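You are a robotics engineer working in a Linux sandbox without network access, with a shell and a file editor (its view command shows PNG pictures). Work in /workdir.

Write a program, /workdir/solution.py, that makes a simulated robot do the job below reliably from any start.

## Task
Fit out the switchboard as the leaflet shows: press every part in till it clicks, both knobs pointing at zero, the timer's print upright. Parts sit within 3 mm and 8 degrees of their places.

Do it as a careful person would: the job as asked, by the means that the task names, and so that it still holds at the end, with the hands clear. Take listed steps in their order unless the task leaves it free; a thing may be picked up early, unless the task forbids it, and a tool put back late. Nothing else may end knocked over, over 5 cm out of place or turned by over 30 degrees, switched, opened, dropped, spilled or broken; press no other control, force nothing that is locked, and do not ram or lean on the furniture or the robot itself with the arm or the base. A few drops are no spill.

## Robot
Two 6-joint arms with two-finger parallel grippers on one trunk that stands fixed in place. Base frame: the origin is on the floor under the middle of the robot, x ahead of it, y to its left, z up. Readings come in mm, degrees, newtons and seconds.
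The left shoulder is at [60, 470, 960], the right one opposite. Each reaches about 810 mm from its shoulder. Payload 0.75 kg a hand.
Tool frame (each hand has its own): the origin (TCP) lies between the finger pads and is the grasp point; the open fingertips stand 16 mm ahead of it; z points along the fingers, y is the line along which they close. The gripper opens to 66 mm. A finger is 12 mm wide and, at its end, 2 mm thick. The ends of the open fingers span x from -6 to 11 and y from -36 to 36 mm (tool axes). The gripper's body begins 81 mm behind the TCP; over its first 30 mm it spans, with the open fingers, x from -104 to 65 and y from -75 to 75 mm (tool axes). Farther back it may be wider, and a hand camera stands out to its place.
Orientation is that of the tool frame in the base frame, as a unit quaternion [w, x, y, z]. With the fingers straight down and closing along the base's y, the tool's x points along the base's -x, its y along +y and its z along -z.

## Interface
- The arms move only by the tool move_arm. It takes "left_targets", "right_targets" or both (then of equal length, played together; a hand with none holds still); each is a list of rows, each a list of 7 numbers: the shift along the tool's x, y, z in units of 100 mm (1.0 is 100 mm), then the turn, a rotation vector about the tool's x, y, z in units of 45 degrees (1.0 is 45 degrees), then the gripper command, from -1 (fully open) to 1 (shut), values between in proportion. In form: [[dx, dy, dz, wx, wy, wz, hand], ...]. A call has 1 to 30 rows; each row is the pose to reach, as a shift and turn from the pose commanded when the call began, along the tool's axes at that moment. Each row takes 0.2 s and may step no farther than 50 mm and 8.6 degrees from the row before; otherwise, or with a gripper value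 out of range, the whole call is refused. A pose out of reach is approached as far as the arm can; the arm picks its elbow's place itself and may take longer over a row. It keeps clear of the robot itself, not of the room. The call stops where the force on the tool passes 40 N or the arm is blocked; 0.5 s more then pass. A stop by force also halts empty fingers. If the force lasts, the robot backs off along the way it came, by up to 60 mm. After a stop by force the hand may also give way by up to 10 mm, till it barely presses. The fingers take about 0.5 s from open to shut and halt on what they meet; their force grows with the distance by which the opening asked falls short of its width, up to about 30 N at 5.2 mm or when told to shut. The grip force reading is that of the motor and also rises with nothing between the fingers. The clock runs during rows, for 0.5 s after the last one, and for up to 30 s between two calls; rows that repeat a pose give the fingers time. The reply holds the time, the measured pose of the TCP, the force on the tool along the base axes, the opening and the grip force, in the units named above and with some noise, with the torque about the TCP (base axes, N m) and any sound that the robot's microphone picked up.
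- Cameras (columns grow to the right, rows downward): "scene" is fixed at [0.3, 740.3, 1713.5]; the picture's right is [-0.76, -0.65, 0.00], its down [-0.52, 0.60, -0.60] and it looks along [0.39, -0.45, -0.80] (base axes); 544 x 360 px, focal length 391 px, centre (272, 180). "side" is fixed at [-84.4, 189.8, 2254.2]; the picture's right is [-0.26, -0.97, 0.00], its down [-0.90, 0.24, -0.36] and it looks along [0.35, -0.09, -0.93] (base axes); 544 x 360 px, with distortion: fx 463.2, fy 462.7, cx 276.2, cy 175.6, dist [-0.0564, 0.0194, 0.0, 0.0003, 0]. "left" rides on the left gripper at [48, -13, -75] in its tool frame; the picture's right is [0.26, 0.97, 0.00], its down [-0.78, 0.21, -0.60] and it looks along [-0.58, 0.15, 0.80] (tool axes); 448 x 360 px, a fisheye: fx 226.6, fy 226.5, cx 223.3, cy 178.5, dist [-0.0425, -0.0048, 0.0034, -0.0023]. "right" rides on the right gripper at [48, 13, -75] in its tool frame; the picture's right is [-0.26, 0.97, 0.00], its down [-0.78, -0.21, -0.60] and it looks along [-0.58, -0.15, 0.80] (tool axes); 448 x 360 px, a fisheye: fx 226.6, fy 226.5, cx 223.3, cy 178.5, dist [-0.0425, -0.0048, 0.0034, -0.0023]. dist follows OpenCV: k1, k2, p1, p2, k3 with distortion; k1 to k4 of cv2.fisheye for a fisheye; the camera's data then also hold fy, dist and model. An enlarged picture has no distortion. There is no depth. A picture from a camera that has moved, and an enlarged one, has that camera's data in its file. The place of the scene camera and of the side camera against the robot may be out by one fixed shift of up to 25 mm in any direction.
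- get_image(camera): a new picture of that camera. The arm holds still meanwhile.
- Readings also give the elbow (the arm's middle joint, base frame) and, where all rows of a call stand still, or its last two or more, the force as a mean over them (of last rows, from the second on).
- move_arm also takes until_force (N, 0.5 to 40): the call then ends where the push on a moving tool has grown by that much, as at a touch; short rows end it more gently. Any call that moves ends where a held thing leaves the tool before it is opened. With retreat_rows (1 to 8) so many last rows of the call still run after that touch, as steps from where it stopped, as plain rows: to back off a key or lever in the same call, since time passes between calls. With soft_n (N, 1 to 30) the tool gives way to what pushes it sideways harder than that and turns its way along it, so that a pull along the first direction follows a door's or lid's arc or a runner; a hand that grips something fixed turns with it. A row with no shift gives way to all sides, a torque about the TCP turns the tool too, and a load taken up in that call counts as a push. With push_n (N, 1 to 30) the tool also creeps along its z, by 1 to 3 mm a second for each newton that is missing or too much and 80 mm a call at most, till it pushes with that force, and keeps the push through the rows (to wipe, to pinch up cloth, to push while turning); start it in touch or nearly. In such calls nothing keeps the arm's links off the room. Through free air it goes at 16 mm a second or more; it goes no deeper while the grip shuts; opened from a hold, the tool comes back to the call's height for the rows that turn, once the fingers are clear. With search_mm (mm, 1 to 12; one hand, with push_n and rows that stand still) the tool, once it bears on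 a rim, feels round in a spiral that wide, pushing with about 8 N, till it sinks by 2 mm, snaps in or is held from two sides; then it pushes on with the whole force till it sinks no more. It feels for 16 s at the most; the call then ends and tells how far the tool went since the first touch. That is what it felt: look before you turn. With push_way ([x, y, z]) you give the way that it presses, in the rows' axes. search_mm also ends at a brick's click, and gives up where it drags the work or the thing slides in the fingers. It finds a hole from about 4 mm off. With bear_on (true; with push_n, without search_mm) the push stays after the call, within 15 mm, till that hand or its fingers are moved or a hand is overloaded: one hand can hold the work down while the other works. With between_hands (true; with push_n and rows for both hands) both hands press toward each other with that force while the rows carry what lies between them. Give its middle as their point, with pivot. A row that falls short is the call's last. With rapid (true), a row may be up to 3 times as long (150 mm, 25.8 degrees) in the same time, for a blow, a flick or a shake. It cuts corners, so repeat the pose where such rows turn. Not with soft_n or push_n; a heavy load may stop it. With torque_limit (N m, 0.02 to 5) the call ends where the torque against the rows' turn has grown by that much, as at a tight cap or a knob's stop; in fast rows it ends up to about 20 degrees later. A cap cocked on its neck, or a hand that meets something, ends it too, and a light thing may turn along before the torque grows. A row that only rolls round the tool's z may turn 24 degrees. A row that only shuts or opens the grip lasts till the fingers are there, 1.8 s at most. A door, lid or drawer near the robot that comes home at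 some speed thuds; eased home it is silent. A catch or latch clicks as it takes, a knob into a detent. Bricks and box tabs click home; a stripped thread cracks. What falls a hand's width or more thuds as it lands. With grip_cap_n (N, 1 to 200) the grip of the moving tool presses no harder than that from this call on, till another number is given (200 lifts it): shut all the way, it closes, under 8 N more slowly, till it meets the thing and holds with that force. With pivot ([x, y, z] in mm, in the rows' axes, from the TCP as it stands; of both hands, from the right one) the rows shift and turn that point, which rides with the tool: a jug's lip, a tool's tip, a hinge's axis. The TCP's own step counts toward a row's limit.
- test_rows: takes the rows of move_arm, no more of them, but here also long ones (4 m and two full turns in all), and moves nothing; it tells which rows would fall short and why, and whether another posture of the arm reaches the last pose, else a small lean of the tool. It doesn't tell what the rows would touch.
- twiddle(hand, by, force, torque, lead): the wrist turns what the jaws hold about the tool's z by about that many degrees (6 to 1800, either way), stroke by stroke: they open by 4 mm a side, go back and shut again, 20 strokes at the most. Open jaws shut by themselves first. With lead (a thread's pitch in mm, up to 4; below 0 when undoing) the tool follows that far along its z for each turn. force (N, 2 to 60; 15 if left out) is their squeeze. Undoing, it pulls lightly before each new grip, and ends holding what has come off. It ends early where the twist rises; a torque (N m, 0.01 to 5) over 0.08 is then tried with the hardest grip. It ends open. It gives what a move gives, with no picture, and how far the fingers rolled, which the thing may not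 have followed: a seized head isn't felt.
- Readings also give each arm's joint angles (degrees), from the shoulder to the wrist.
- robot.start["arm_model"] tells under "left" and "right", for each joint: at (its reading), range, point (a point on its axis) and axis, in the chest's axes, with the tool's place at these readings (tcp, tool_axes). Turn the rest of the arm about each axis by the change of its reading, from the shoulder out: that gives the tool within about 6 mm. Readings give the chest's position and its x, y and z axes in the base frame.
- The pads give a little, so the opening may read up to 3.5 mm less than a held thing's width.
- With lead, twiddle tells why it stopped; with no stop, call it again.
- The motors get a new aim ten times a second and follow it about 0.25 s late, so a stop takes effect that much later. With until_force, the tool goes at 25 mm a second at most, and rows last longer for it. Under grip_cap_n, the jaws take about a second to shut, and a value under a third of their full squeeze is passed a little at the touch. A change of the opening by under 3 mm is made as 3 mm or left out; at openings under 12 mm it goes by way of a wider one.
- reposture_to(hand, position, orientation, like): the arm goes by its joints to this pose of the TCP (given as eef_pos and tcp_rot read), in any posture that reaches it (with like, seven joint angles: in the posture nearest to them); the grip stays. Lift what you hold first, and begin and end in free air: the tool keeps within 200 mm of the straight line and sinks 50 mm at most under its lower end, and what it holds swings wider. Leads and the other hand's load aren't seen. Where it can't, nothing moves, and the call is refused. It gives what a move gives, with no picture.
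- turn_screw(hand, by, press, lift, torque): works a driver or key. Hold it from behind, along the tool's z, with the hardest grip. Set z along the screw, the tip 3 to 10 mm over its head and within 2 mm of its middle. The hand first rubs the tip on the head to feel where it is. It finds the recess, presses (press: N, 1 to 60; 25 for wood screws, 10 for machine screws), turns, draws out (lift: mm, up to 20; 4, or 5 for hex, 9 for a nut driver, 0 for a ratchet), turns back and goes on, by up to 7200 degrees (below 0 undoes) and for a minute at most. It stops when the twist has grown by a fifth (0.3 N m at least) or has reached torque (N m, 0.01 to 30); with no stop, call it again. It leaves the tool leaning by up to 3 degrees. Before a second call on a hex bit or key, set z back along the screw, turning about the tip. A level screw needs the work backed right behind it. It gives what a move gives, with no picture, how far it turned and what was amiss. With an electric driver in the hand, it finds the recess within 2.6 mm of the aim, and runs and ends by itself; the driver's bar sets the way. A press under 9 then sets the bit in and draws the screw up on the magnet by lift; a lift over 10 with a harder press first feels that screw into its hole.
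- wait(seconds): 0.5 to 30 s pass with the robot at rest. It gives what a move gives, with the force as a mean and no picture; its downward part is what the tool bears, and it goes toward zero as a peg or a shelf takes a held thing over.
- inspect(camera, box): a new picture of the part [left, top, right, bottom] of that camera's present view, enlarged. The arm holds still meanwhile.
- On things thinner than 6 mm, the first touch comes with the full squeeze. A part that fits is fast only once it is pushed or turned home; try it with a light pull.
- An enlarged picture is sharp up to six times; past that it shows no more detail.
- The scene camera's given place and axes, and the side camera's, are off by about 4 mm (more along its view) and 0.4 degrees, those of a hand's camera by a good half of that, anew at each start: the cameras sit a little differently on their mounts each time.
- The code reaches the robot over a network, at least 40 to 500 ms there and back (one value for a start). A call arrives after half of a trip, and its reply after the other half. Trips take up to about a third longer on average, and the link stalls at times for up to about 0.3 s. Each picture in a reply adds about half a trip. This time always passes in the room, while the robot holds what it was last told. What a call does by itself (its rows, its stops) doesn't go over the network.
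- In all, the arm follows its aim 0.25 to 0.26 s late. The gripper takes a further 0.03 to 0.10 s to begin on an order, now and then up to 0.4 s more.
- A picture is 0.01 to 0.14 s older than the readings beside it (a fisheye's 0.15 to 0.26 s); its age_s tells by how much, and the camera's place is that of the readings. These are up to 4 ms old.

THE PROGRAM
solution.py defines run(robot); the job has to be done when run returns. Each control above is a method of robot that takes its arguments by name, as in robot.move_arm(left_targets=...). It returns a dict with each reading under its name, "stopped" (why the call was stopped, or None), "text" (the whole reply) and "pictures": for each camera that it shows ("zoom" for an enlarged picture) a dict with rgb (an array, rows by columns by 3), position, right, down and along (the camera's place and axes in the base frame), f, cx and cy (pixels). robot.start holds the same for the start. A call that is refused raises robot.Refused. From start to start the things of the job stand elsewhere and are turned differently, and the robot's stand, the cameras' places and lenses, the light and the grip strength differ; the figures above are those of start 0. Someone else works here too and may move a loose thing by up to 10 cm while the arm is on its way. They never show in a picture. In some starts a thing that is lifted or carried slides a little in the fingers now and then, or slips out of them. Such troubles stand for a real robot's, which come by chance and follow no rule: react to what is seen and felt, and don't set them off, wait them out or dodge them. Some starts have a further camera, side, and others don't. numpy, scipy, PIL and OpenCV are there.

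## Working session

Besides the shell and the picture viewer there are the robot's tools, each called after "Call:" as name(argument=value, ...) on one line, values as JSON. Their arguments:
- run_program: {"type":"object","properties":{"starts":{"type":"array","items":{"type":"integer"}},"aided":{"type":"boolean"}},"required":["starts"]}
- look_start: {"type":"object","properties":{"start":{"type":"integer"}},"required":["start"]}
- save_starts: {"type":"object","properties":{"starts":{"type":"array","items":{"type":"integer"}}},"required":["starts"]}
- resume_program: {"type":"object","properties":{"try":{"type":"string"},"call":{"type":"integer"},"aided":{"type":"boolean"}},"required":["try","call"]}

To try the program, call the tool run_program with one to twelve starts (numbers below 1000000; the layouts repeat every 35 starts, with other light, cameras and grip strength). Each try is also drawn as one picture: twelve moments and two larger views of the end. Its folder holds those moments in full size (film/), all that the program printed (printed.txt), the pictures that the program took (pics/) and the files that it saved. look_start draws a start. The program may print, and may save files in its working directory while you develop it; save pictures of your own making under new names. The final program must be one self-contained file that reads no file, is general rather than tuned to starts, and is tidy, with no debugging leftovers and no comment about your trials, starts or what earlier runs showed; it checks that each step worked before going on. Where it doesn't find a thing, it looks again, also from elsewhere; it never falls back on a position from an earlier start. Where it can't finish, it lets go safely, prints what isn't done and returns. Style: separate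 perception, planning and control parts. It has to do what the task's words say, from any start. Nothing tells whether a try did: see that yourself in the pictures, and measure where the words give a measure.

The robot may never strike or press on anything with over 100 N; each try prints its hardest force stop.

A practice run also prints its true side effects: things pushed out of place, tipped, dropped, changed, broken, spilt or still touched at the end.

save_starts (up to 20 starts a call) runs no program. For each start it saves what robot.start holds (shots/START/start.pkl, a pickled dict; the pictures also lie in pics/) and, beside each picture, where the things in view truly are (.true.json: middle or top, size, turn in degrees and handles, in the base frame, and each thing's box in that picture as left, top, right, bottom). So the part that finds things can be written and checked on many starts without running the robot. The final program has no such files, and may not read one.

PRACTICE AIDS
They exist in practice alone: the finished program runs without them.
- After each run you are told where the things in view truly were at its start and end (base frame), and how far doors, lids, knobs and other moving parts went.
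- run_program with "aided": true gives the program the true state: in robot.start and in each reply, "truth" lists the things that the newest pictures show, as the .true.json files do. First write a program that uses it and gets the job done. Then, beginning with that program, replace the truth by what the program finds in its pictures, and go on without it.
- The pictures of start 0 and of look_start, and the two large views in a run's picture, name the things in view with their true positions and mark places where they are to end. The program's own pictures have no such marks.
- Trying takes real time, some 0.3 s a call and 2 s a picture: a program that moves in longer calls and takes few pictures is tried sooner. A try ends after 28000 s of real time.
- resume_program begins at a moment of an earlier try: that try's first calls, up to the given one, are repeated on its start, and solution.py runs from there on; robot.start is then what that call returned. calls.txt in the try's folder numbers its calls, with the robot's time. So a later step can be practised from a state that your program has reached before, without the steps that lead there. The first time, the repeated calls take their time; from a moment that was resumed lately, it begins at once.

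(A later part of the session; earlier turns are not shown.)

Call:
run_program(starts=[1,13,15,18,19,20], aided=true)

```text
start 1: the program ran to its end; ended at 1017 s after 661 calls; force stops 0; side effects: none; picture: runs/025_start1/film.png
truly, at the start (base frame, mm): porcelain fuse middle [316.0, -2.0, 752.0], turned 71.0 degrees; porcelain fuse middle [284.0, 175.0, 752.0], turned -19.0 degrees; small fuse middle [342.0, 374.0, 750.0], turned -162.0 degrees; relay middle [381.0, -220.0, 751.0], turned 66.0 degrees; relay middle [302.0, -125.0, 751.0], turned 42.0 degrees; timer middle [423.0, -309.0, 762.0], turned -132.0 degrees; red lamp lens middle [386.0, 256.0, 750.0], turned 33.0 degrees; yellow lamp lens middle [461.0, 460.0, 750.0], turned -179.0 degrees; green lamp lens middle [633.0, 160.0, 750.0], turned 70.0 degrees; heat knob middle [640.0, -113.0, 750.0], turned -35.0 degrees; heat knob middle [665.0, -215.0, 750.0], turned 169.0 degrees
truly, at the end (base frame, mm): porcelain fuse middle [510.0, 120.0, 803.0], turned 90.0 degrees; porcelain fuse middle [510.0, 180.0, 802.0], turned 90.0 degrees; small fuse middle [510.0, 60.0, 802.0], turned 90.0 degrees; relay middle [510.0, 5.0, 808.0], turned -90.0 degrees; relay middle [510.0, -45.0, 808.0], turned -90.0 degrees; timer middle [410.0, -80.0, 811.0], turned -90.0 degrees; red lamp lens middle [405.0, 180.0, 795.0], turned 137.0 degrees; yellow lamp lens middle [405.0, 132.0, 795.0], turned -120.0 degrees; green lamp lens middle [405.0, 84.0, 795.0], turned 113.0 degrees; heat knob middle [405.0, 33.0, 793.0], turned -90.0 degrees; heat knob middle [405.0, -23.0, 793.0], turned -90.0 degrees

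start 13: the program ran to its end; ended at 1034 s after 649 calls; force stops 0; side effects: none; picture: runs/025_start13/film.png
truly, at the start (base frame, mm): porcelain fuse middle [560.0, 199.0, 752.0], turned 149.0 degrees; porcelain fuse middle [429.0, 117.0, 752.0], turned -158.0 degrees; small fuse middle [282.0, -108.0, 750.0], turned 180.0 degrees; relay middle [480.0, -491.0, 751.0], turned 149.0 degrees; relay middle [313.0, -426.0, 751.0], turned -7.0 degrees; timer middle [388.0, -393.0, 762.0], turned 23.0 degrees; red lamp lens middle [608.0, -84.0, 750.0], turned 84.0 degrees; yellow lamp lens middle [335.0, 172.0, 750.0], turned 146.0 degrees; green lamp lens middle [522.0, 108.0, 750.0], turned -81.0 degrees; heat knob middle [600.0, -252.0, 750.0], turned 153.0 degrees; heat knob middle [614.0, -352.0, 750.0], turned -46.0 degrees; switchboard leaflet middle [754.0, -194.0, 873.0], turned -90.0 degrees
truly, at the end (base frame, mm): porcelain fuse middle [510.0, -80.0, 803.0], turned -90.0 degrees; porcelain fuse middle [510.0, -20.0, 802.0], turned 90.0 degrees; small fuse middle [510.0, -140.0, 803.0], turned -90.0 degrees; relay middle [510.0, -195.0, 808.0], turned -90.0 degrees; relay middle [510.0, -244.0, 808.0], turned -90.0 degrees; timer middle [410.0, -280.0, 811.0], turned -90.0 degrees; red lamp lens middle [405.0, -20.0, 795.0], turned -96.0 degrees; yellow lamp lens middle [405.0, -68.0, 795.0], turned -125.0 degrees; green lamp lens middle [405.0, -116.0, 795.0], turned -67.0 degrees; heat knob middle [405.0, -223.0, 793.0], turned -90.0 degrees; heat knob middle [405.0, -167.0, 793.0], turned -90.0 degrees

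start 15: the program ran to its end; ended at 1249 s after 704 calls; force stops 0; side effects: none; picture: runs/025_start15/film.png
truly, at the start (base frame, mm): porcelain fuse middle [553.0, 146.0, 752.0], turned 102.0 degrees; porcelain fuse middle [645.0, 52.0, 752.0], turned -2.0 degrees; small fuse middle [440.0, 77.0, 750.0], turned -177.0 degrees; relay middle [351.0, -241.0, 751.0], turned -84.0 degrees; relay middle [506.0, -435.0, 751.0], turned 63.0 degrees; timer middle [420.0, -541.0, 762.0], turned 18.0 degrees; red lamp lens middle [594.0, 241.0, 750.0], turned -146.0 degrees; yellow lamp lens middle [330.0, -78.0, 750.0], turned -106.0 degrees; green lamp lens middle [343.0, 91.0, 750.0], turned -145.0 degrees; heat knob middle [607.0, -403.0, 750.0], turned -143.0 degrees; heat knob middle [676.0, -403.0, 750.0], turned -60.0 degrees
truly, at the end (base frame, mm): porcelain fuse middle [560.0, -20.0, 802.0], turned 90.0 degrees; porcelain fuse middle [560.0, -80.0, 802.0], turned -90.0 degrees; small fuse middle [560.0, -140.0, 802.0], turned -90.0 degrees; relay middle [560.0, -245.0, 808.0], turned -90.0 degrees; relay middle [560.0, -194.0, 808.0], turned -90.0 degrees; timer middle [460.0, -280.0, 811.0], turned -90.0 degrees; red lamp lens middle [455.0, -20.0, 795.0], turned 152.0 degrees; yellow lamp lens middle [455.0, -68.0, 795.0], turned -136.0 degrees; green lamp lens middle [455.0, -116.0, 795.0], turned 131.0 degrees; heat knob middle [455.0, -167.0, 793.0], turned -90.0 degrees; heat knob middle [455.0, -223.0, 793.0], turned -89.0 degrees

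start 18: the program ran to its end; ended at 1212 s after 633 calls; force stops 0; side effects: none; picture: runs/025_start18/film.png
truly, at the start (base frame, mm): porcelain fuse middle [399.0, 238.0, 752.0], turned -19.0 degrees; porcelain fuse middle [655.0, 147.0, 752.0], turned 61.0 degrees; small fuse middle [480.0, 278.0, 750.0], turned 29.0 degrees; relay middle [408.0, -319.0, 751.0], turned 68.0 degrees; relay middle [430.0, -244.0, 751.0], turned -86.0 degrees; timer middle [504.0, -408.0, 762.0], turned -112.0 degrees; red lamp lens middle [531.0, 368.0, 750.0], turned -33.0 degrees; yellow lamp lens middle [355.0, 83.0, 750.0], turned 70.0 degrees; green lamp lens middle [385.0, 397.0, 750.0], turned -149.0 degrees; heat knob middle [653.0, -191.0, 750.0], turned -145.0 degrees; heat knob middle [599.0, -297.0, 750.0], turned -30.0 degrees
truly, at the end (base frame, mm): porcelain fuse middle [560.0, 70.0, 802.0], turned 90.0 degrees; porcelain fuse middle [560.0, 130.0, 802.0], turned 90.0 degrees; small fuse middle [560.0, 11.0, 802.0], turned 90.0 degrees; relay middle [560.0, -95.0, 808.0], turned -90.0 degrees; relay middle [560.0, -44.0, 808.0], turned -90.0 degrees; timer middle [460.0, -130.0, 811.0], turned -90.0 degrees; red lamp lens middle [455.0, 130.0, 795.0], turned -48.0 degrees; yellow lamp lens middle [455.0, 82.0, 795.0], turned -5.0 degrees; green lamp lens middle [455.0, 34.0, 795.0], turned -58.0 degrees; heat knob middle [455.0, -73.0, 793.0], turned -91.0 degrees; heat knob middle [455.0, -17.0, 793.0], turned -90.0 degrees

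start 19: the program ran to its end; ended at 911 s after 576 calls; force stops 0; side effects: none; picture: runs/025_start19/film.png
truly, at the start (base frame, mm): porcelain fuse middle [425.0, 380.0, 752.0], turned -65.0 degrees; porcelain fuse middle [568.0, 287.0, 752.0], turned -109.0 degrees; small fuse middle [593.0, 363.0, 750.0], turned -131.0 degrees; relay middle [394.0, -336.0, 751.0], turned 44.0 degrees; relay middle [368.0, -151.0, 751.0], turned 73.0 degrees; timer middle [314.0, -277.0, 762.0], turned 174.0 degrees; red lamp lens middle [303.0, 177.0, 750.0], turned -63.0 degrees; yellow lamp lens middle [396.0, 311.0, 750.0], turned 8.0 degrees; green lamp lens middle [519.0, 401.0, 750.0], turned -8.0 degrees; heat knob middle [613.0, -81.0, 750.0], turned 117.0 degrees; heat knob middle [479.0, -237.0, 750.0], turned 10.0 degrees; switchboard leaflet middle [771.0, -36.0, 873.0], turned -91.0 degrees
truly, at the end (base frame, mm): porcelain fuse middle [510.0, 180.0, 802.0], turned 90.0 degrees; porcelain fuse middle [510.0, 120.0, 802.0], turned 90.0 degrees; small fuse middle [510.0, 60.0, 803.0], turned 90.0 degrees; relay middle [510.0, 5.0, 808.0], turned -90.0 degrees; relay middle [510.0, -44.0, 809.0], turned -89.0 degrees; timer middle [410.0, -80.0, 811.0], turned -90.0 degrees; red lamp lens middle [405.0, 180.0, 795.0], turned 13.0 degrees; yellow lamp lens middle [405.0, 132.0, 795.0], turned 100.0 degrees; green lamp lens middle [405.0, 84.0, 795.0], turned -38.0 degrees; heat knob middle [405.0, -23.0, 793.0], turned -90.0 degrees; heat knob middle [405.0, 33.0, 793.0], turned -90.0 degrees
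truly, parts that move: light switch rocker turns from -7 (shut) to 7 (open) degrees: 7 at the start, 7 to 7 on the way, 7 at the end

start 20: the program ran to its end; ended at 1159 s after 735 calls; force stops 0; side effects: none; picture: runs/025_start20/film.png
truly, at the start (base frame, mm): porcelain fuse middle [310.0, 110.0, 752.0], turned 126.0 degrees; porcelain fuse middle [493.0, 326.0, 752.0], turned -10.0 degrees; small fuse middle [631.0, 234.0, 750.0], turned -95.0 degrees; relay middle [602.0, 7.0, 751.0], turned 134.0 degrees; relay middle [609.0, -231.0, 751.0], turned -168.0 degrees; timer middle [289.0, -272.0, 762.0], turned 68.0 degrees; red lamp lens middle [309.0, 331.0, 750.0], turned -49.0 degrees; yellow lamp lens middle [348.0, 387.0, 750.0], turned -64.0 degrees; green lamp lens middle [564.0, 159.0, 750.0], turned 31.0 degrees; heat knob middle [576.0, -285.0, 750.0], turned -111.0 degrees; heat knob middle [575.0, -350.0, 750.0], turned -17.0 degrees
truly, at the end (base frame, mm): porcelain fuse middle [510.0, 20.0, 802.0], turned 90.0 degrees; porcelain fuse middle [510.0, 80.0, 802.0], turned 90.0 degrees; small fuse middle [510.0, -40.0, 803.0], turned -90.0 degrees; relay middle [602.0, 7.0, 751.0], turned 134.0 degrees; relay middle [509.0, -95.0, 809.0], turned -90.0 degrees; timer middle [410.0, -180.0, 811.0], turned -90.0 degrees; red lamp lens middle [405.0, 80.0, 795.0], turned 179.0 degrees; yellow lamp lens middle [405.0, 32.0, 795.0], turned 43.0 degrees; green lamp lens middle [405.0, -16.0, 795.0], turned 127.0 degrees; heat knob middle [405.0, -123.0, 793.0], turned -90.0 degrees; heat knob middle [405.0, -67.0, 793.0], turned -90.0 degrees
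```

```bash
cd /workdir && python3 ins.py 025 | cut -c1-260; grep -n "study\|==\|TROUBLE\|Not done\|leaflet" runs/025_start20/out.txt | cut -c1-170
```

```text
025_1 porcel l w58 s0 | D-0.1 -1.3 -3.3 T-6.0 (in 6.2/0) p12:4.3 SNAP p16:0.1
025_1 porcel l w58 s0 | D0.4 0.1 -3.2 T-6.3 (in 5.3/0) SNAP p12:1.0
025_1 small  l w44 s0 | D-0.0 -1.5 -3.2 T-4.0 T-6.7 (in 5.4/0) p12:4.7 p16:4.1 p20:3.8 SNAP p23:-0.6
025_1 relay r w29 s0 | D0.5 -0.6 -1.1 -1.4 -2.0 -2.0 -2.5 T-3.1 (in 5.0/0) p12:4.9 p16:3.9 SNAP p20:0.9
025_1 relay r w29 s0 | D-0.6 -1.9 -2.0 -2.4 T-2.4 (in 5.8/0) p12:4.8 p16:3.7 p20:2.1 SNAP p23:-0.0
025_1 timer r w45 s0 | D-3.1 T-5.9 (in 4.9/0) p12:0.8 SNAP p16:-0.1 (s0.68 z-0.1 r0)
025_1 red le l w23 s0 | D-2.6 T-3.8 T-8.7 (in 1.1/0) SNAP p12:-1.1
025_1 yellow l w23 s0 | D-1.9 -3.1 T-7.9 (in 2.1/1) p12:-0.2 SNAP p16:-1.3
025_1 green  l w23 s0 {#89 1.9/0} | D-2.0 -3.5 T-7.4 (in 2.4/0) p12:1.5 p16:1.3 p20:1.1 p23:0.1 PRESS (s0.83 z0.2 r-0) p8:1.7 p8:1.7 p16:1.5 SNAP p22:0.5
025_1 knob r w28 s0 | D-0.5 -0.8 -1.1 -5.8 T-10.3 (in 0.8/0) p12:0.4 p16:0.3 SNAP p20:-0.5 (s0.80 z-1.2 r0)
025_1 knob r w28 s1 {#105 1.7/2}
025_1 knob r w28 s0 | D1.8 -1.2 -1.8 -3.5 T-7.5 (in 3.4/0) p12:0.1 p16:-0.1 SNAP p20:-1.4 (s0.60 z-2.0 r0)
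025_13 porcel l w58 s0 | D-1.3 -2.5 T-5.4 (in 6.9/0) p12:4.1 SNAP p16:0.5
025_13 porcel r w58 s0 | D0.1 -1.5 -3.7 T-6.1 (in 6.1/0) p12:3.3 p16:0.9 p20:0.7 p23:0.7 PRESS (s0.76 z1.8 r-0) SNAP
025_13 small  r w44 s0 | D-0.8 -2.3 T-5.6 (in 6.1/1) SNAP p12:0.7
025_13 relay r w29 s0 | D-0.5 -1.5 -2.2 T-2.3 (in 5.9/0) p12:4.8 p16:3.8 SNAP p20:0.3
025_13 relay r w29 s0 | D-0.2 -1.6 -2.4 T-2.8 (in 5.3/0) p12:3.9 SNAP p16:0.7
025_13 timer r w45 s1 TROUBLE<the part isn't where it wa>
025_13 timer r w45 s0 | D-2.9 T-6.4 (in 3.1/0) p12:1.6 SNAP p16:0.9 (s0.69 z-0.7 r-0)
025_13 red le r w23 s0 | D-2.4 T-3.8 T-7.7 (in 1.8/0) p12:-0.6 SNAP p16:-1.5
025_13 yellow l w23 s0 | D-4.2 T-9.5 (in 0.9/0) p12:-0.8 p16:-0.9 SNAP p20:-1.9
025_13 green  l w23 s0 | D1.0 -1.3 -2.7 T-3.1 T-3.4 S-9.5 (in 0.9/0) SNAP p12:-0.6
025_13 knob r w28 s0 {#99 2.1/1} | D-0.4 -0.3 -0.6 -2.5 T-5.8 (in 4.5/0) p12:0.8 p16:0.1 SNAP p20:-1.0 (s0.73 z-0.6 r-0)
025_13 knob r w28 s0 | D-2.4 T-6.0 (in 5.0/0) p12:-0.4 p16:-1.0 SNAP p20:-1.9 (s0.61 z-1.4 r-0)
025_15 porcel r w58 s0 TROUBLE<stopped in row 5 (right ha>
025_15 porcel l w58 s1 {#31 1.5/4}
025_15 porcel r w58 s0 | D-1.7 -2.9 T-3.3 T-6.7 (in 5.5/0) p12:4.5 p16:3.0 p20:0.0 SNAP p23:-0.5
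025_15 porcel r w58 s0 | D-0.7 -2.5 T-5.0 (in 6.8/0) p12:5.2 p16:4.2 SNAP p20:0.2
025_15 small  l w28 s1 {#49 1.5/3} TROUBLE<stopped in row 6 (left han>
025_15 small  r w32 s0 {#53 1.6/1} | D-2.0 -4.5 T-6.2 (in 5.9/0) SNAP p12:0.7
025_15 relay r w29 s0 | D-1.6 -2.3 T-2.8 (in 5.4/0) p12:3.4 SNAP p16:0.4
025_15 relay r w29 s0 | D-1.9 -2.4 T-3.1 (in 4.8/0) p12:3.5 SNAP p16:-0.2
025_15 timer r w45 s0 | D-2.2 -6.5 T-9.7 (in 0.8/0) p12:0.6 SNAP p16:-0.5 (s0.65 z-0.4 r0)
025_15 red le l w23 s0 | D-3.0 T-4.2 T-5.1 (in 4.6/0) p12:-1.1 p16:-2.0 p20:-2.5 SNAP p23:-2.5 POP PRESS (s0.83 z1.5 r0) p8:3.0 p8:2.9 SNAP p16:1.7
025_15 yellow r w23 s0 | D-1.9 -4.2 T-9.7 (in 0.2/0) p12:-0.9 p16:-1.2 p20:-1.2 p23:-1.3 PRESS (s0.83 z-0.5 r0) p8:1.1 p8:1.0 SNAP p16:0.1
025_15 green  r w23 s0 | D-2.0 -3.4 T-9.9 (in 0.2/0) p12:-1.7 p16:-1.9 p20:-2.0 p23:-2.1 PRESS (s0.81 z-0.3 r0) SNAP p8:0.8
025_15 knob r w28 s0 | D-2.2 T-2.3 T-2.5 S-9.3 (in 1.9/0) p12:-1.3 p16:-1.6 SNAP p20:-2.5 (s0.69 z-1.3 r-0)
025_15 knob r w28 s0 | D-2.2 -6.8 T-10.9 (in 0.2/0) SNAP p12:-1.5 (s0.71 z-1.7 r0)
025_18 porcel l w28 s1 TROUBLE<the fingers didn't shut on>
025_18 porcel l w12 s1 TROUBLE<the fingers didn't shut on>
025_18 porcel l w46 s0 | D1.4 1.0 -0.4 -2.2 -4.1 T-5.6 (in 5.5/2) SNAP p12:0.4
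025_18 porcel l w58 s1 TROUBLE<the part isn't where it wa>
025_18 porcel l w58 s0 | D-1.3 -2.4 T-5.4 (in 6.1/1) p12:4.6 p16:2.8 SNAP p20:0.8
025_18 small  l w32 s0 | D1.1 -0.6 -2.4 T-4.3 (in 7.1/0) p12:3.7 SNAP p16:-0.5
025_18 relay r w29 s0 | D0.1 -0.7 -0.7 -1.8 -1.8 -2.2 -2.2 T-2.8 (in 4.5/1) p12:4.6 p16:4.2 SNAP p20:0.4
025_18 relay r w29 s0 | D-0.1 -1.5 -1.7 -1.9 -1.9 -2.3 T-2.3 (in 5.3/0) p12:4.8 p16:4.1 p20:3.6 SNAP p23:-0.1
025_18 timer r w45 s0 {#67 2.9/2} | D-1.5 -2.2 -4.4 T-8.9 (in 1.2/1) p12:0.1 SNAP p16:-0.7 (s0.69 z-0.2 r0)
025_18 red le l w23 s0 {#74 1.9/1} | D-1.7 -4.2 T-6.7 (in 2.9/0) p12:-0.9 SNAP p16:-2.2
025_18 yellow l w23 s0 | D-1.6 -2.9 T-3.7 T-4.0 S-8.7 (in 1.2/0) p12:-0.4 SNAP p16:-1.5
025_18 green  l w23 s0 | D-0.9 -1.7 -3.1 T-7.0 (in 2.4/0) p12:0.9 SNAP p16:-0.1
025_18 knob r w28 s0 {#92 1.5/1} | D-0.6 -0.6 -0.6 -1.0 -1.0 -1.1 -1.2 -4.2 T-10.3 (in 0.3/0) p12:0.2 p16:0.2 SNAP p20:-0.8 (s0.71 z-1.4 r-0)
025_18 knob r w28 s0 | D0.1 -0.4 -0.5 -1.0 -2.4 T-5.7 (in 4.7/0) p12:0.4 SNAP p16:-0.7 (s0.65 z-1.3 r-1)
025_19 porcel l w58 s0 | D-1.9 -3.1 T-4.2 T-6.8 (in 5.4/0) p12:4.0 p16:3.1 SNAP p20:-0.2
025_19 porcel l w58 s0 | D0.0 -0.1 -0.2 0.1 -0.3 -0.2 -0.3 -0.3 | D-0.8 -1.4 -3.0 T-6.4 (in 5.8/0) p12:3.8 p16:3.3 SNAP p20:-0.7
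025_19 small  l w44 s0 {#33 1.6/1} | D-1.2 -1.3 -3.4 T-6.1 (in 6.3/0) p12:3.3 SNAP p16:-0.6
025_19 relay r w29 s0 | D-0.0 -0.8 -1.2 -1.6 -1.8 -2.3 T-2.1 T-2.1 S-2.4 (in 5.7/0) p12:4.9 p16:4.4 p20:4.2 SNAP p23:0.8
025_19 relay r w29 s0 | D-0.0 -1.3 -1.3 -2.0 -2.0 -2.4 T-2.5 (in 6.0/0) p12:4.7 p16:4.5 p20:4.2 SNAP p23:0.8
025_19 timer r w45 s0 | D-2.4 T-3.2 T-9.3 (in 1.1/0) p12:-0.0 p16:-0.1 SNAP p20:-1.3 (s0.74 z-0.2 r0)
025_19 red le l w23 s0 | D-2.9 T-6.6 (in 3.6/0) p12:0.5 SNAP p16:-0.7
025_19 yellow l w23 s0 {#70 1.9/1} | D-2.6 T-5.2 (in 5.2/0) p12:-0.5 SNAP p16:-2.1
025_19 green  l w23 s0 | D-2.8 T-7.0 (in 3.1/0) SNAP p12:-0.4
025_19 knob r w28 s0 | D-0.3 -0.4 -2.1 -3.1 T-7.4 (in 3.5/0) p12:0.9 p16:0.7 SNAP p20:0.0 (s0.79 z-1.0 r0)
025_19 knob r w28 s0 | D0.4 -1.4 -1.4 -1.7 -3.7 T-8.3 (in 2.4/0) p12:0.2 SNAP p16:-1.5 (s0.63 z-1.9 r1)
025_20 porcel l w58 s0 | D-0.1 -2.5 T-5.0 T-6.7 (in 5.1/0) p12:2.7 SNAP p16:0.6
025_20 porcel l w58 s0 | D-0.3 -2.5 T-3.6 T-5.6 (in 6.3/1) p12:5.2 p16:4.5 p20:4.3 SNAP p23:0.6
025_20 small  l w40 s1 TROUBLE<stopped in row 7 (left han>
025_20 small  l w44 s0 {#48 2.4/1} | D-0.0 -2.5 T-5.8 (in 6.0/1) SNAP p12:1.0
025_20 relay r w29 s0 | D-0.6 -2.0 -2.1 -2.3 T-2.4 (in 5.6/0) p12:4.7 p16:4.3 p20:3.5 SNAP p23:0.1
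025_20 timer r w45 s0 {#67 1.7/1} | D-1.1 -1.8 -4.3 T-8.8 (in 1.8/0) p12:0.3 SNAP p16:-1.0 (s0.88 z0.9 r-0)
025_20 red le l w23 s0 | D-1.9 -2.7 T-4.4 T-4.4 S-9.3 (in 0.7/0) p12:-0.7 SNAP p16:-1.6
025_20 yellow l w23 s0 | D1.6 -1.2 -2.9 T-3.6 (in 6.3/0) p12:0.7 SNAP p16:-0.8
025_20 green  l w23 s0 | D-3.2 T-6.0 (in 3.7/1) p12:0.3 p16:0.1 p20:-0.7 p23:-4.4 PRESS (s0.68 z5.7 r-0) p8:3.6 p8:3.5
025_20 green  r w23 s1 (s0.61 z-1.6 r0)
025_20 green  r w23 s0 | D-1.9 -1.9 -2.9 T-7.8 (in 2.2/0) p12:0.7 SNAP p16:-0.7
025_20 knob r w28 s0 {#103 1.5/1} | D-1.2 -3.1 T-7.9 (in 2.7/0) p12:-0.2 SNAP p16:-1.5 (s0.74 z-0.3 r0)
025_20 knob r w28 s0 | D-1.3 -1.5 -1.3 -1.5 -1.3 -1.5 -1.3 -2.3 T-7.4 (in 3.5/1) SNAP p12:-1.6 (s0.65 z-1.4 r-0)
5:leaflet 0.77 [669.1 -99.8 743.3] board [457.  -61.2 781.2]
6:[1 c52]  study red lens left [315.3 327.5 751.5] 0.80 err [ 6.4 -4.6 -0.5] tilt 0/0 True
7:[2 c54]  study green lens left [568.7 150.5 751.5] 0.80 err [ 4.8 -8.1  0.6] tilt 0/0 True
8:[3 c56]  study timer left [499.6 319.  762.5] 0.21 err [210.  592.7  -1.6] tilt 90/90 False
9:[4 c59]  study knob right [ 568.7 -292.3  753.4] 0.79 err [-1.9 -6.7  0.2] tilt 0/0 True
10:[5 c62]  study yellow lens left [353.2 379.6 751.5] 0.79 err [ 7.2 -5.7  0.9] tilt 0/0 True
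11:[6 c65]  study knob right [ 568.1 -356.9  753.4] 0.79 err [-1.7 -7.7 -0.4] tilt 0/0 True
12:[7 c67]  study relay right [ 612.7 -241.   754.5] 0.88 err [-0.3 -7.7  0.4] tilt 90/91 True
13:[8 c70]  study small fuse left [635.1 220.1 754. ] 0.78 err [ 6.3 -7.7  1.5] tilt 90/90 True
14:[9 c73]  study relay right [612.3   4.2 754.5] 0.78 err [ 3.2 -8.9  0.7] tilt 91/91 True
15:[10 c75]  study timer right [ 291.3 -278.5  762.5] 0.74 err [-1.2 -3.5  1.7] tilt 90/90 False
16:[11 c77]  study timer right [ 287.8 -275.5  762.5] 0.87 err [-1.6 -3.1  1.3] tilt 89/90 True
17:[12 c80]  study porcelain fuse left [506.9 320.4 754. ] 0.82 err [ 7.6 -6.3  2.7] tilt 89/90 True
18:[13 c82]  study porcelain fuse left [301.  108.7 754. ] 0.78 err [ 4.1 -4.7  0.6] tilt 90/90 True
19:== porcelain fuse left stops 1   cost 5.9 width 58 z [-0.  1. -0.] t=171
27:== porcelain fuse left stops 0   cost 2.8 width 58 z [-0.   0.8 -0.6] t=213
46:== porcelain fuse left stops 1   cost 7.7 width 58 z [-0.   1.  -0.3] t=265
54:== porcelain fuse left stops 0   cost 4.0 width 58 z [-0.   0.8 -0.6] t=302
75:== small fuse left stops 1   cost 14.0 width 40 z [-0.3  1.  -0. ] t=350
82:  TROUBLE stopped in row 7 (left hand): the held thing left the tool; the commanded pose is now the measured one c219
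83:[37 c223]  study green lens left [568.8 150.9 749.7] 0.22 err [-45.9  15.4   2.3] tilt 89/0 True
84:[38 c225]  study small fuse left [529.8 203.6 753.4] 0.16 err [-6.8 32.6  9.6] tilt 0/101 True
85:[39 c243]  study green lens left [603.2  92.7 751.5] 0.77 err [ 4.9 -7.9 -0.7] tilt 0/0 True
86:[40 c245]  study small fuse left [560.1 146.3 754. ] 0.68 err [ 4.4 -7.9  1. ] tilt 100/101 True
87:== small fuse left stops 1   cost 10.1 width 44 z [-0.   0.9 -0.5] t=435
95:== small fuse left stops 0   cost 5.5 width 44 z [-0.   0.7 -0.8] t=481
114:== relay right stops 1   cost 5.9 width 29 z [-0.   1.  -0.3] t=527
123:== relay right stops 0   cost 1.7 width 29 z [-0.   0.7 -0.7] t=574
145:== timer right stops 1   cost 5.0 width 45 z [-0.   1.   0.3] t=624
153:== timer right stops 0   cost 1.7 width 45 z [-0.   0.7 -0.8] t=668
174:== red lens left stops 0   cost -0.3 width 23 z [ 0. -0. -1.] t=714
194:== yellow lens left stops 0   cost -0.4 width 23 z [-0.2  0.1 -1. ] t=765
213:== green lens left stops 1 rough  cost 3.1 width 22 z [ 0.3 -0.2 -0.9] t=809
218:[86 c534]  study green lens left [332.9 215.6 749.7] 0.78 err [ 6.  -5.1 -0.4] tilt 0/0 True
219:== green lens left stops 0   cost 0.5 width 23 z [ 0.1  0.2 -1. ] t=860
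242:== green lens right stops 1 rough doubtful cost 2.6 width 23 z [ 0. -0. -1.] t=937
250:[95 c617]  study green lens right [ 489.2 -475.7  749.7] 0.83 err [-3.6 -7.4 -1.8] tilt 0/0 True
251:== green lens right stops 0   cost -0.4 width 23 z [-0.1  0.2 -1. ] t=988
270:== knob right stops 0   cost -0.3 width 28 z [ 0.  0. -1.] t=1037
290:== knob right stops 0   cost -0.3 width 28 z [ 0. -0. -1.] t=1091
315:Not done: a relay isn't fitted
```

View /workdir/runs/025_start20/film.png

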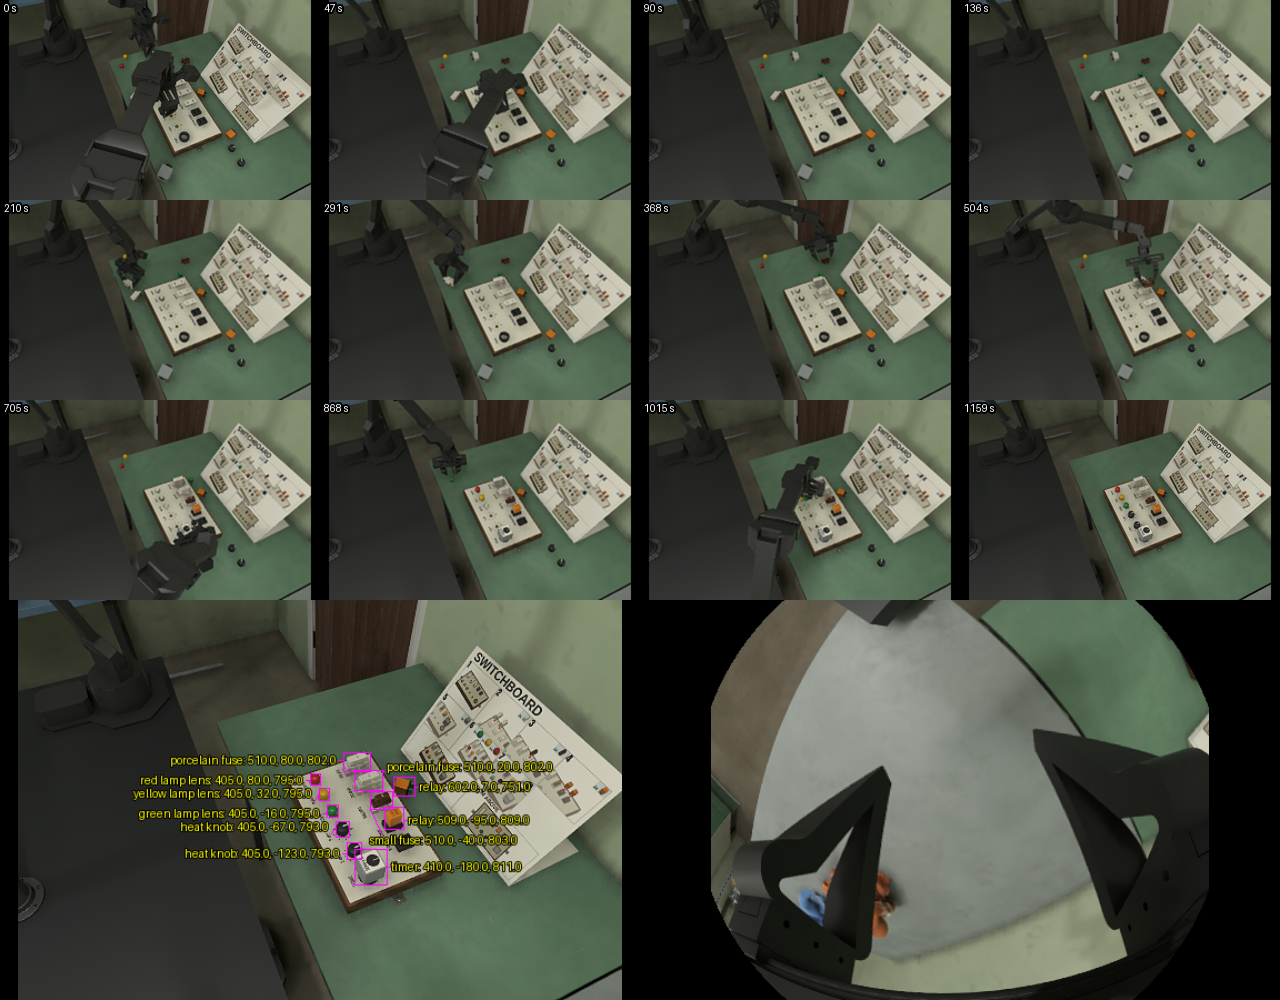

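```bash
cd /workdir && sed -n 72,88p runs/025_start20/out.txt | cut -c1-200; echo; grep -n -B9 -A6 TROUBLE runs/025_start15/out.txt | cut -c1-200; echo; grep -n -B6 -A4 TROUBLE runs/025_start18/out.txt | cut -c1-200; cat t22.py; cat dev.py
```

```text
    push 20 [0.3 0.1 4.3] [ 2.  -1.9 21.6]
      heard snap
    push 23 [0.5 0.1 0.6] [ 3.3 -3.7 22.8]
== small fuse left stops 1   cost 14.0 width 40 z [-0.3  1.  -0. ] t=350
[34 c202]    see 0.73 [-1.2 -0.4  2.1] 0.6 err [ 5.1 -8.1  2.2] tilt 89/90
    at pick [ 0.4 -0.2 -0.7] [ 9.2 -5.2 -4. ]
    width 39.0 40
[35 c216]    held 39.0 0.71 [-0.4 -0.9  0.3 -1.1 -1.7  0.7]
[36 c218]    held 39.0 0.90 [0. 0. 0. 0. 0. 0.]
       []
  TROUBLE stopped in row 7 (left hand): the held thing left the tool; the commanded pose is now the measured one c219
[37 c223]  study green lens left [568.8 150.9 749.7] 0.22 err [-45.9  15.4   2.3] tilt 89/0 True
[38 c225]  study small fuse left [529.8 203.6 753.4] 0.16 err [-6.8 32.6  9.6] tilt 0/101 True
[39 c243]  study green lens left [603.2  92.7 751.5] 0.77 err [ 4.9 -7.9 -0.7] tilt 0/0 True
[40 c245]  study small fuse left [560.1 146.3 754. ] 0.68 err [ 4.4 -7.9  1. ] tilt 100/101 True
== small fuse left stops 1   cost 10.1 width 44 z [-0.   0.9 -0.5] t=435
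[41 c247]    see 0.77 [0.4 0.8 2. ] 0.1 err [ 4.8 -7.1  1.7] tilt 100/101

37-    put [ 0.5 -0.4 -2.7] [-7.6  5.2  4.3]
38-    put [ 1.  -1.  -2.7] [-8.   6.6  8.6]
39-== porcelain fuse right stops 0   cost 3.9 width 58 z [ 0.  -0.7 -0.8] t=280
40-[22 c140]    see 0.84 [-0.5 -0.2 -0.7] 0.2 err [-5.3  0.1 -0.7] tilt 0/0
41-    at pick [0.1 0.7 1. ] [-2.8 -6.8  2.7]
42-    width 57.2 58
43-[23 c149]    held 57.2 0.66 [ 0.3  0.2 -0.3  0.1 -0.1  0. ]
44-[24 c151]    held 57.2 0.72 [0. 0. 0. 0. 0. 0.]
45-       []
46:  TROUBLE stopped in row 5 (right hand): the held thing left the tool; the commanded pose is now the measured one c152
47-[25 c157]  study small fuse left [436.4  76.4 750.1] 0.73 err [-3.1 -1.  -3.8] tilt 90/90 True
48-[26 c159]  study porcelain fuse left [485.9  54.8 761.8] 0.22 err [  13.5 -102.4   -1.3] tilt 90/101 True
49-[27 c175]  study porcelain fuse left [459. 133. 754.] 0.83 err [-3.4 -0.1 -3.5] tilt 100/101 True
50-== porcelain fuse left stops 1   cost 9.9 width 58 z [-0.  1. -0.] t=365
51-[28 c177]    see 0.66 [-1.4  0.5 -3.2] 1.3 err [-4.8  0.4 -3.3] tilt 99/101
52-    at pick [ 0.2 -0.6 -0.5] [-1.6  2.1  2.3]
--
107-    push 16 [0.2 0.5 4.2] [-0.1 -1.3 19.3]
108-      heard snap
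109-    push 20 [0.1 0.1 0.2] [-2.7 -0.8 20.7]
110-== small fuse left stops 1   cost 8.5 width 28 z [ 0.  1. -0.] t=603
111-[48 c304]    see 0.77 [-0.9  0.4 -3.5] 0.7 err [-4.   0.4 -3.2] tilt 89/90
112-    at pick [ 0.4 -0.5 -1.3] [-9.6 11.2  2.4]
113-    width 27.2 28
114-[49 c316]    held 27.2 0.59 [-0.6 -0.9  1.1 -2.7  1.4 -0.3]
115-       []
116:  TROUBLE stopped in row 6 (left hand): the held thing left the tool; the commanded pose is now the measured one c317
117-[50 c321]  study green lens left [338.5  89.9 749.7] 0.78 err [-4.8 -0.6 -4.9] tilt 0/0 True
118-[51 c323]  study small fuse left [417.2  65.7 750.5] 0.76 err [-3.6 -0.6 -3.4] tilt 90/90 True
119-== small fuse right stops 0   cost 6.2 width 32 z [-0.   0.8 -0.7] t=642
120-[52 c326]    see 0.82 [-0.6  0.4 -2.6] 1.0 err [-4.2 -0.3 -2.4] tilt 89/90
121-    at pick [0.7 0.  1. ] [ -6.2 -12.1   5.6]
122-    width 31.0 32

20-[15 c90]  study porcelain fuse left [406.9 260.  754. ] 0.82 err [-2.6 -2.6  3.3] tilt 90/90 True
21-[16 c92]  study porcelain fuse left [666.5 142.4 754. ] 0.88 err [-3.5 -1.9  4.6] tilt 90/90 True
22-== porcelain fuse left stops 1 rough  cost 5.3 width 28 z [0.5 0.9 0.2] t=223
23-[17 c95]    see 0.80 [-0.1 -1.1  5. ] 0.8 err [-3.6 -3.   5.2] tilt 89/90
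24-    at pick [1.1 0.4 0.8] [ 9.8 -6.5 -4.7]
25-    width 40.3 27.75
26:  TROUBLE the fingers didn't shut on the part c106
27-[18 c110]  study porcelain fuse left [651.4 144.  752.2] 0.86 err [-3.9 -1.7  3.9] tilt 100/101 True
28-== porcelain fuse left stops 1 rough  cost 5.5 width 12 z [ 0.5  0.9 -0. ] t=271
29-[19 c112]    see 0.90 [0.5 0.4 4.7] 0.4 err [-3.4 -1.3  4.4] tilt 100/101
30-    at pick [-1.6  0.3 -1.4] [-3.9  2.   2.2]
31-    width 27.2 11.75
32:  TROUBLE the fingers didn't shut on the part c126
33-[20 c129]  study porcelain fuse left [652.6 149.7 752.7] 0.87 err [-3.4 -2.   4.2] tilt 100/101 True
34-== porcelain fuse left stops 1   cost 20.1 width 40 z [ 0.5  0.9 -0. ] t=310
35-[21 c132]    see 0.83 [ 0.5 -0.8  4.7] 1.5 err [-2.9 -2.8  4.7] tilt 99/101
36-    at pick [ 0.4 -0.7  0.3] [-14.2   8.7   2.2]
--
60-[31 c186]    held 45.0 0.72 [ 0.  -0.4 -0.6 -1.5  0.  -0. ]
61-    stands [-0.   0.6  5.5 -1.6  0.3  0. ]
62-      heard snap
63-    push 12 [ 0.1 -0.1  0.4] [ 2.1 -1.3 11.1]
64-== porcelain fuse left stops 1   cost 7.2 width 58 z [-0.  1. -0.] t=438
65-[32 c192]    see 0.03 [28.8 24.8  2.4] 10.5 err [ 19.4 -64.3   0. ] tilt 100/101
66:  TROUBLE the part isn't where it was c192
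67-[33 c195]  study small fuse left [476.7 275.6 750.1] 0.79 err [-3.4 -2.3  3.9] tilt 89/90 True
68-[34 c197]  study porcelain fuse left [396.6 235.6 752. ] 0.05 err [  -3.9 -114.2    6.3] tilt 179/101 True
69-[35 c217]  study porcelain fuse left [407.  320.3 754. ] 0.77 err [-2.8 -2.8  3.4] tilt 100/101 True
70-== porcelain fuse left stops 1   cost 7.2 width 58 z [-0.  1. -0.] t=494
from dev import *
import time
from t12 import layout,true_pose,kind_of
import t12
for n in ('KINDS','TIMER'): setattr(t12,n,globals()[n])
class FA:
    def __init__(s,side,st): s.linkage=Linkage(st['arm_model'][side],np.array([0,0,st['chest position'][2]]))
    def joints_for(s,t): return s.linkage.solve(t)
    def tool_at(s,q): return s.linkage.forward(q)
class FC:
    def __init__(s,B): s.B=B
    def board(s): return s.B
def world(s):
    B,L,parts=layout(s); B=shift(5,-5,0)@B
    for d in glob.glob(f'runs/01[78]_start{s}'):
        l=[t for x in pickle.load(open(d+'/D.pkl','rb')) for t in x['truth'] if 'leaf' in t['name']]
        if l: L=shift(*l[0]['centre'][:2],740)@turn('z',l[0]['yaw']+90)@shift(-96,0,0)@turn('y',27)
    b=Bench(FC(B)); b.leaflet=L; b.parts=[Part(k,T) for k,T in parts]
    st=load(s); return b,Planner({d:FA(d,st) for d in SIDES},b)
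if __name__=='__main__':
  print({k.name:len(grasps_of(k)) for k in KINDS})
  for s in range(int(sys.argv[1]),35,2):
    b,P=world(s); out=[]; t0=time.time()
    for kind,seat in SEATS:
        ps=[p for p in b.parts if p.kind is kind and p.seat is None]
        ms=[m for m in (P.plan(p,seat,Terrain(b.solids([p]))) for p in ps) if m]
        if ms:
            m=min(ms,key=lambda m:m.cost); p=m.part; out.append('%4.1f%s%d%s'%(m.cost,m.side[0],m.stops,'z' if abs(m.grasp.tool[2,1])>.5 else 'h' if m.grasp.width in (46,32) else ' '))
        else: p=ps[0]; out.append('NOPICK ' if not np.isfinite(P.take_costs(p,Terrain(b.solids([p])))).any() else 'NOWAY  ')
        p.at=b.board@seat; p.seat=seat
    print('%2d'%s,*out,'%.0fs'%(time.time()-t0),flush=True)
import sys; sys.path.insert(0,'/workdir')
from tools import *
np.set_printoptions(precision=2,suppress=True,linewidth=200)
for f in ('a_geom','b_shape','c_view','d_models','e_find','f_kin','g_plan'): exec(open(f'/workdir/src/{f}.py').read())
def draw(view,shape,seen_at,im=None,s=2,covered=None,col=None):
    if im is None: im=cv2.resize((255*(view.rgb/255)**.7).astype(np.uint8),None,fx=s,fy=s,interpolation=cv2.INTER_CUBIC)
    m=EdgeMatch(view,shape,seen_at,3,covered)
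    if m.count:
        near=(m.strength*np.exp(-.5*m.offset**2)).max(1)
        for uv,n in zip(m.uv,near):
            cv2.circle(im,tuple(np.round(((uv+.5)*s-.5)*16).astype(int)),16,col or ((0,255,0) if n>.4 else (255,0,0)),-1,cv2.LINE_AA,4)
    return im
from probe_lib import qR
from scipy.spatial import ConvexHull
def finger_cover(cam_in_tool,opening,grow=3):
    hulls=[]
    for s in(-1,1):
        V=[(x,s*(opening/2+y),z) for z,xs,ys in ((16,(-2.5,7.5),(0,1.5)),(-39,(-17.5,22.5),(3,25)),(-56,(-24,33),(4,27)),(-85,(-24,33),(4,27))) for x in xs for y in ys]
        hulls.append(ConvexHull(V).equations)
    eye=cam_in_tool[:3,3]
    def cov(P):
        ray=apply(cam_in_tool,P)-eye; out=(apply(cam_in_tool,P)[:,2]<-70)
        for E in hulls:
            d=ray@E[:,:3].T; t=-(E[:,:3]@eye+E[:,3]-grow)/np.where(abs(d)<1e-9,1e-9,d)
            near=np.where(d<0,t,-1).max(1); far=np.where(d>0,t,9).min(1)
            out|=(near<far)&(near<1)&(far>0)
        return out
    return cov
def tool(r,h): return pose(r[h+'_eef_pos'],qR(r[h+'_tcp_rot']))
class Frozen(Shape):
    counts=None; k=0
    def _n(s,n):
        if Frozen.counts is None: return n
        if Frozen.k>=len(Frozen.counts): Frozen.counts.append(n)
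        Frozen.k+=1; return Frozen.counts[Frozen.k-1]
    def _along(s,half):
        n=s._n(len(Shape._along(s,half))); return ((np.arange(n)+.5)/n*2-1)[:,None]*half
    def _round(s,r):
        n=s._n(len(Shape._round(s,r))); a=(np.arange(n)+.5)/n*2*np.pi; return np.c_[np.cos(a),np.sin(a),0*a]
    def outline(s,eye):
        Frozen.k=s.k0; return Shape.outline(s,eye)
    def __init__(s,*a,**k):
        Frozen.k=0; Shape.__init__(s,*a,**k); s.k0=Frozen.k
def bundle(make,P,free,groups,reach=3,iters=4,slack=(20,20,20,5,5,5),psig=3.):
    """groups: list of dict(T=pose, sights=[(view,cam,covered)])"""
    P=dict(P)
    for it in range(iters):
        Frozen.counts=[]; S=make(P); S.outline(np.array([0,0,500.]))
        Sd=[make({**P,k:P[k]+.02}) for k in free]
        n=len(free); H=np.eye(n)/psig**2; g=np.zeros(n); back=[]; sup=[]
        for G in groups:
            G['T'],s,_=fit_shape(G['sights'],S,G['T'],G.get('slack',slack),reaches=(reach,2)); G['s']=s
            if s<G.get('min',.4): continue
            sup.append(s)
            A=np.zeros((6+n,6+n)); A[:6,:6]=np.diag(1/np.array(G.get('slack',slack),float)**2); b=np.zeros(6+n)
            for v,cam,cov in G['sights']:
                m=EdgeMatch(v,S,inverse(cam)@G['T'],reach+1,cov)
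                if not m.count: continue
                eye=inverse(m.seen_at)[:3,3]
                J=np.c_[m.slope,np.stack([((m._pixels(s_.outline(eye)[0][m.index])-m.uv)*m.normal).sum(1)/.02 for s_ in Sd],1)]
                J=np.where(abs(J)>60,0,J)
                o,w=m.pull(np.zeros(6),reach/2.5)
                A+=(J.T*w)@J; b+=(J.T*w)@o
            K=A[6:,:6]@np.linalg.inv(A[:6,:6]); H+=A[6:,6:]-K@A[:6,6:]; g+=b[6:]-K@b[:6]
        d=np.linalg.solve(H,g)
        for k,x in zip(free,d): P[k]=P[k]+1.3*float(x)
        print(it,len(sup),'/',len(groups),'support %.3f'%np.mean(sup),'max step %.2f'%abs(d).max(),flush=True)
    Frozen.counts=None
    return P,dict(zip(free,np.sqrt(np.diag(np.linalg.inv(H)))))
def fmt(P): return ' '.join(f'{k}={v:.2f}' for k,v in P.items())
```

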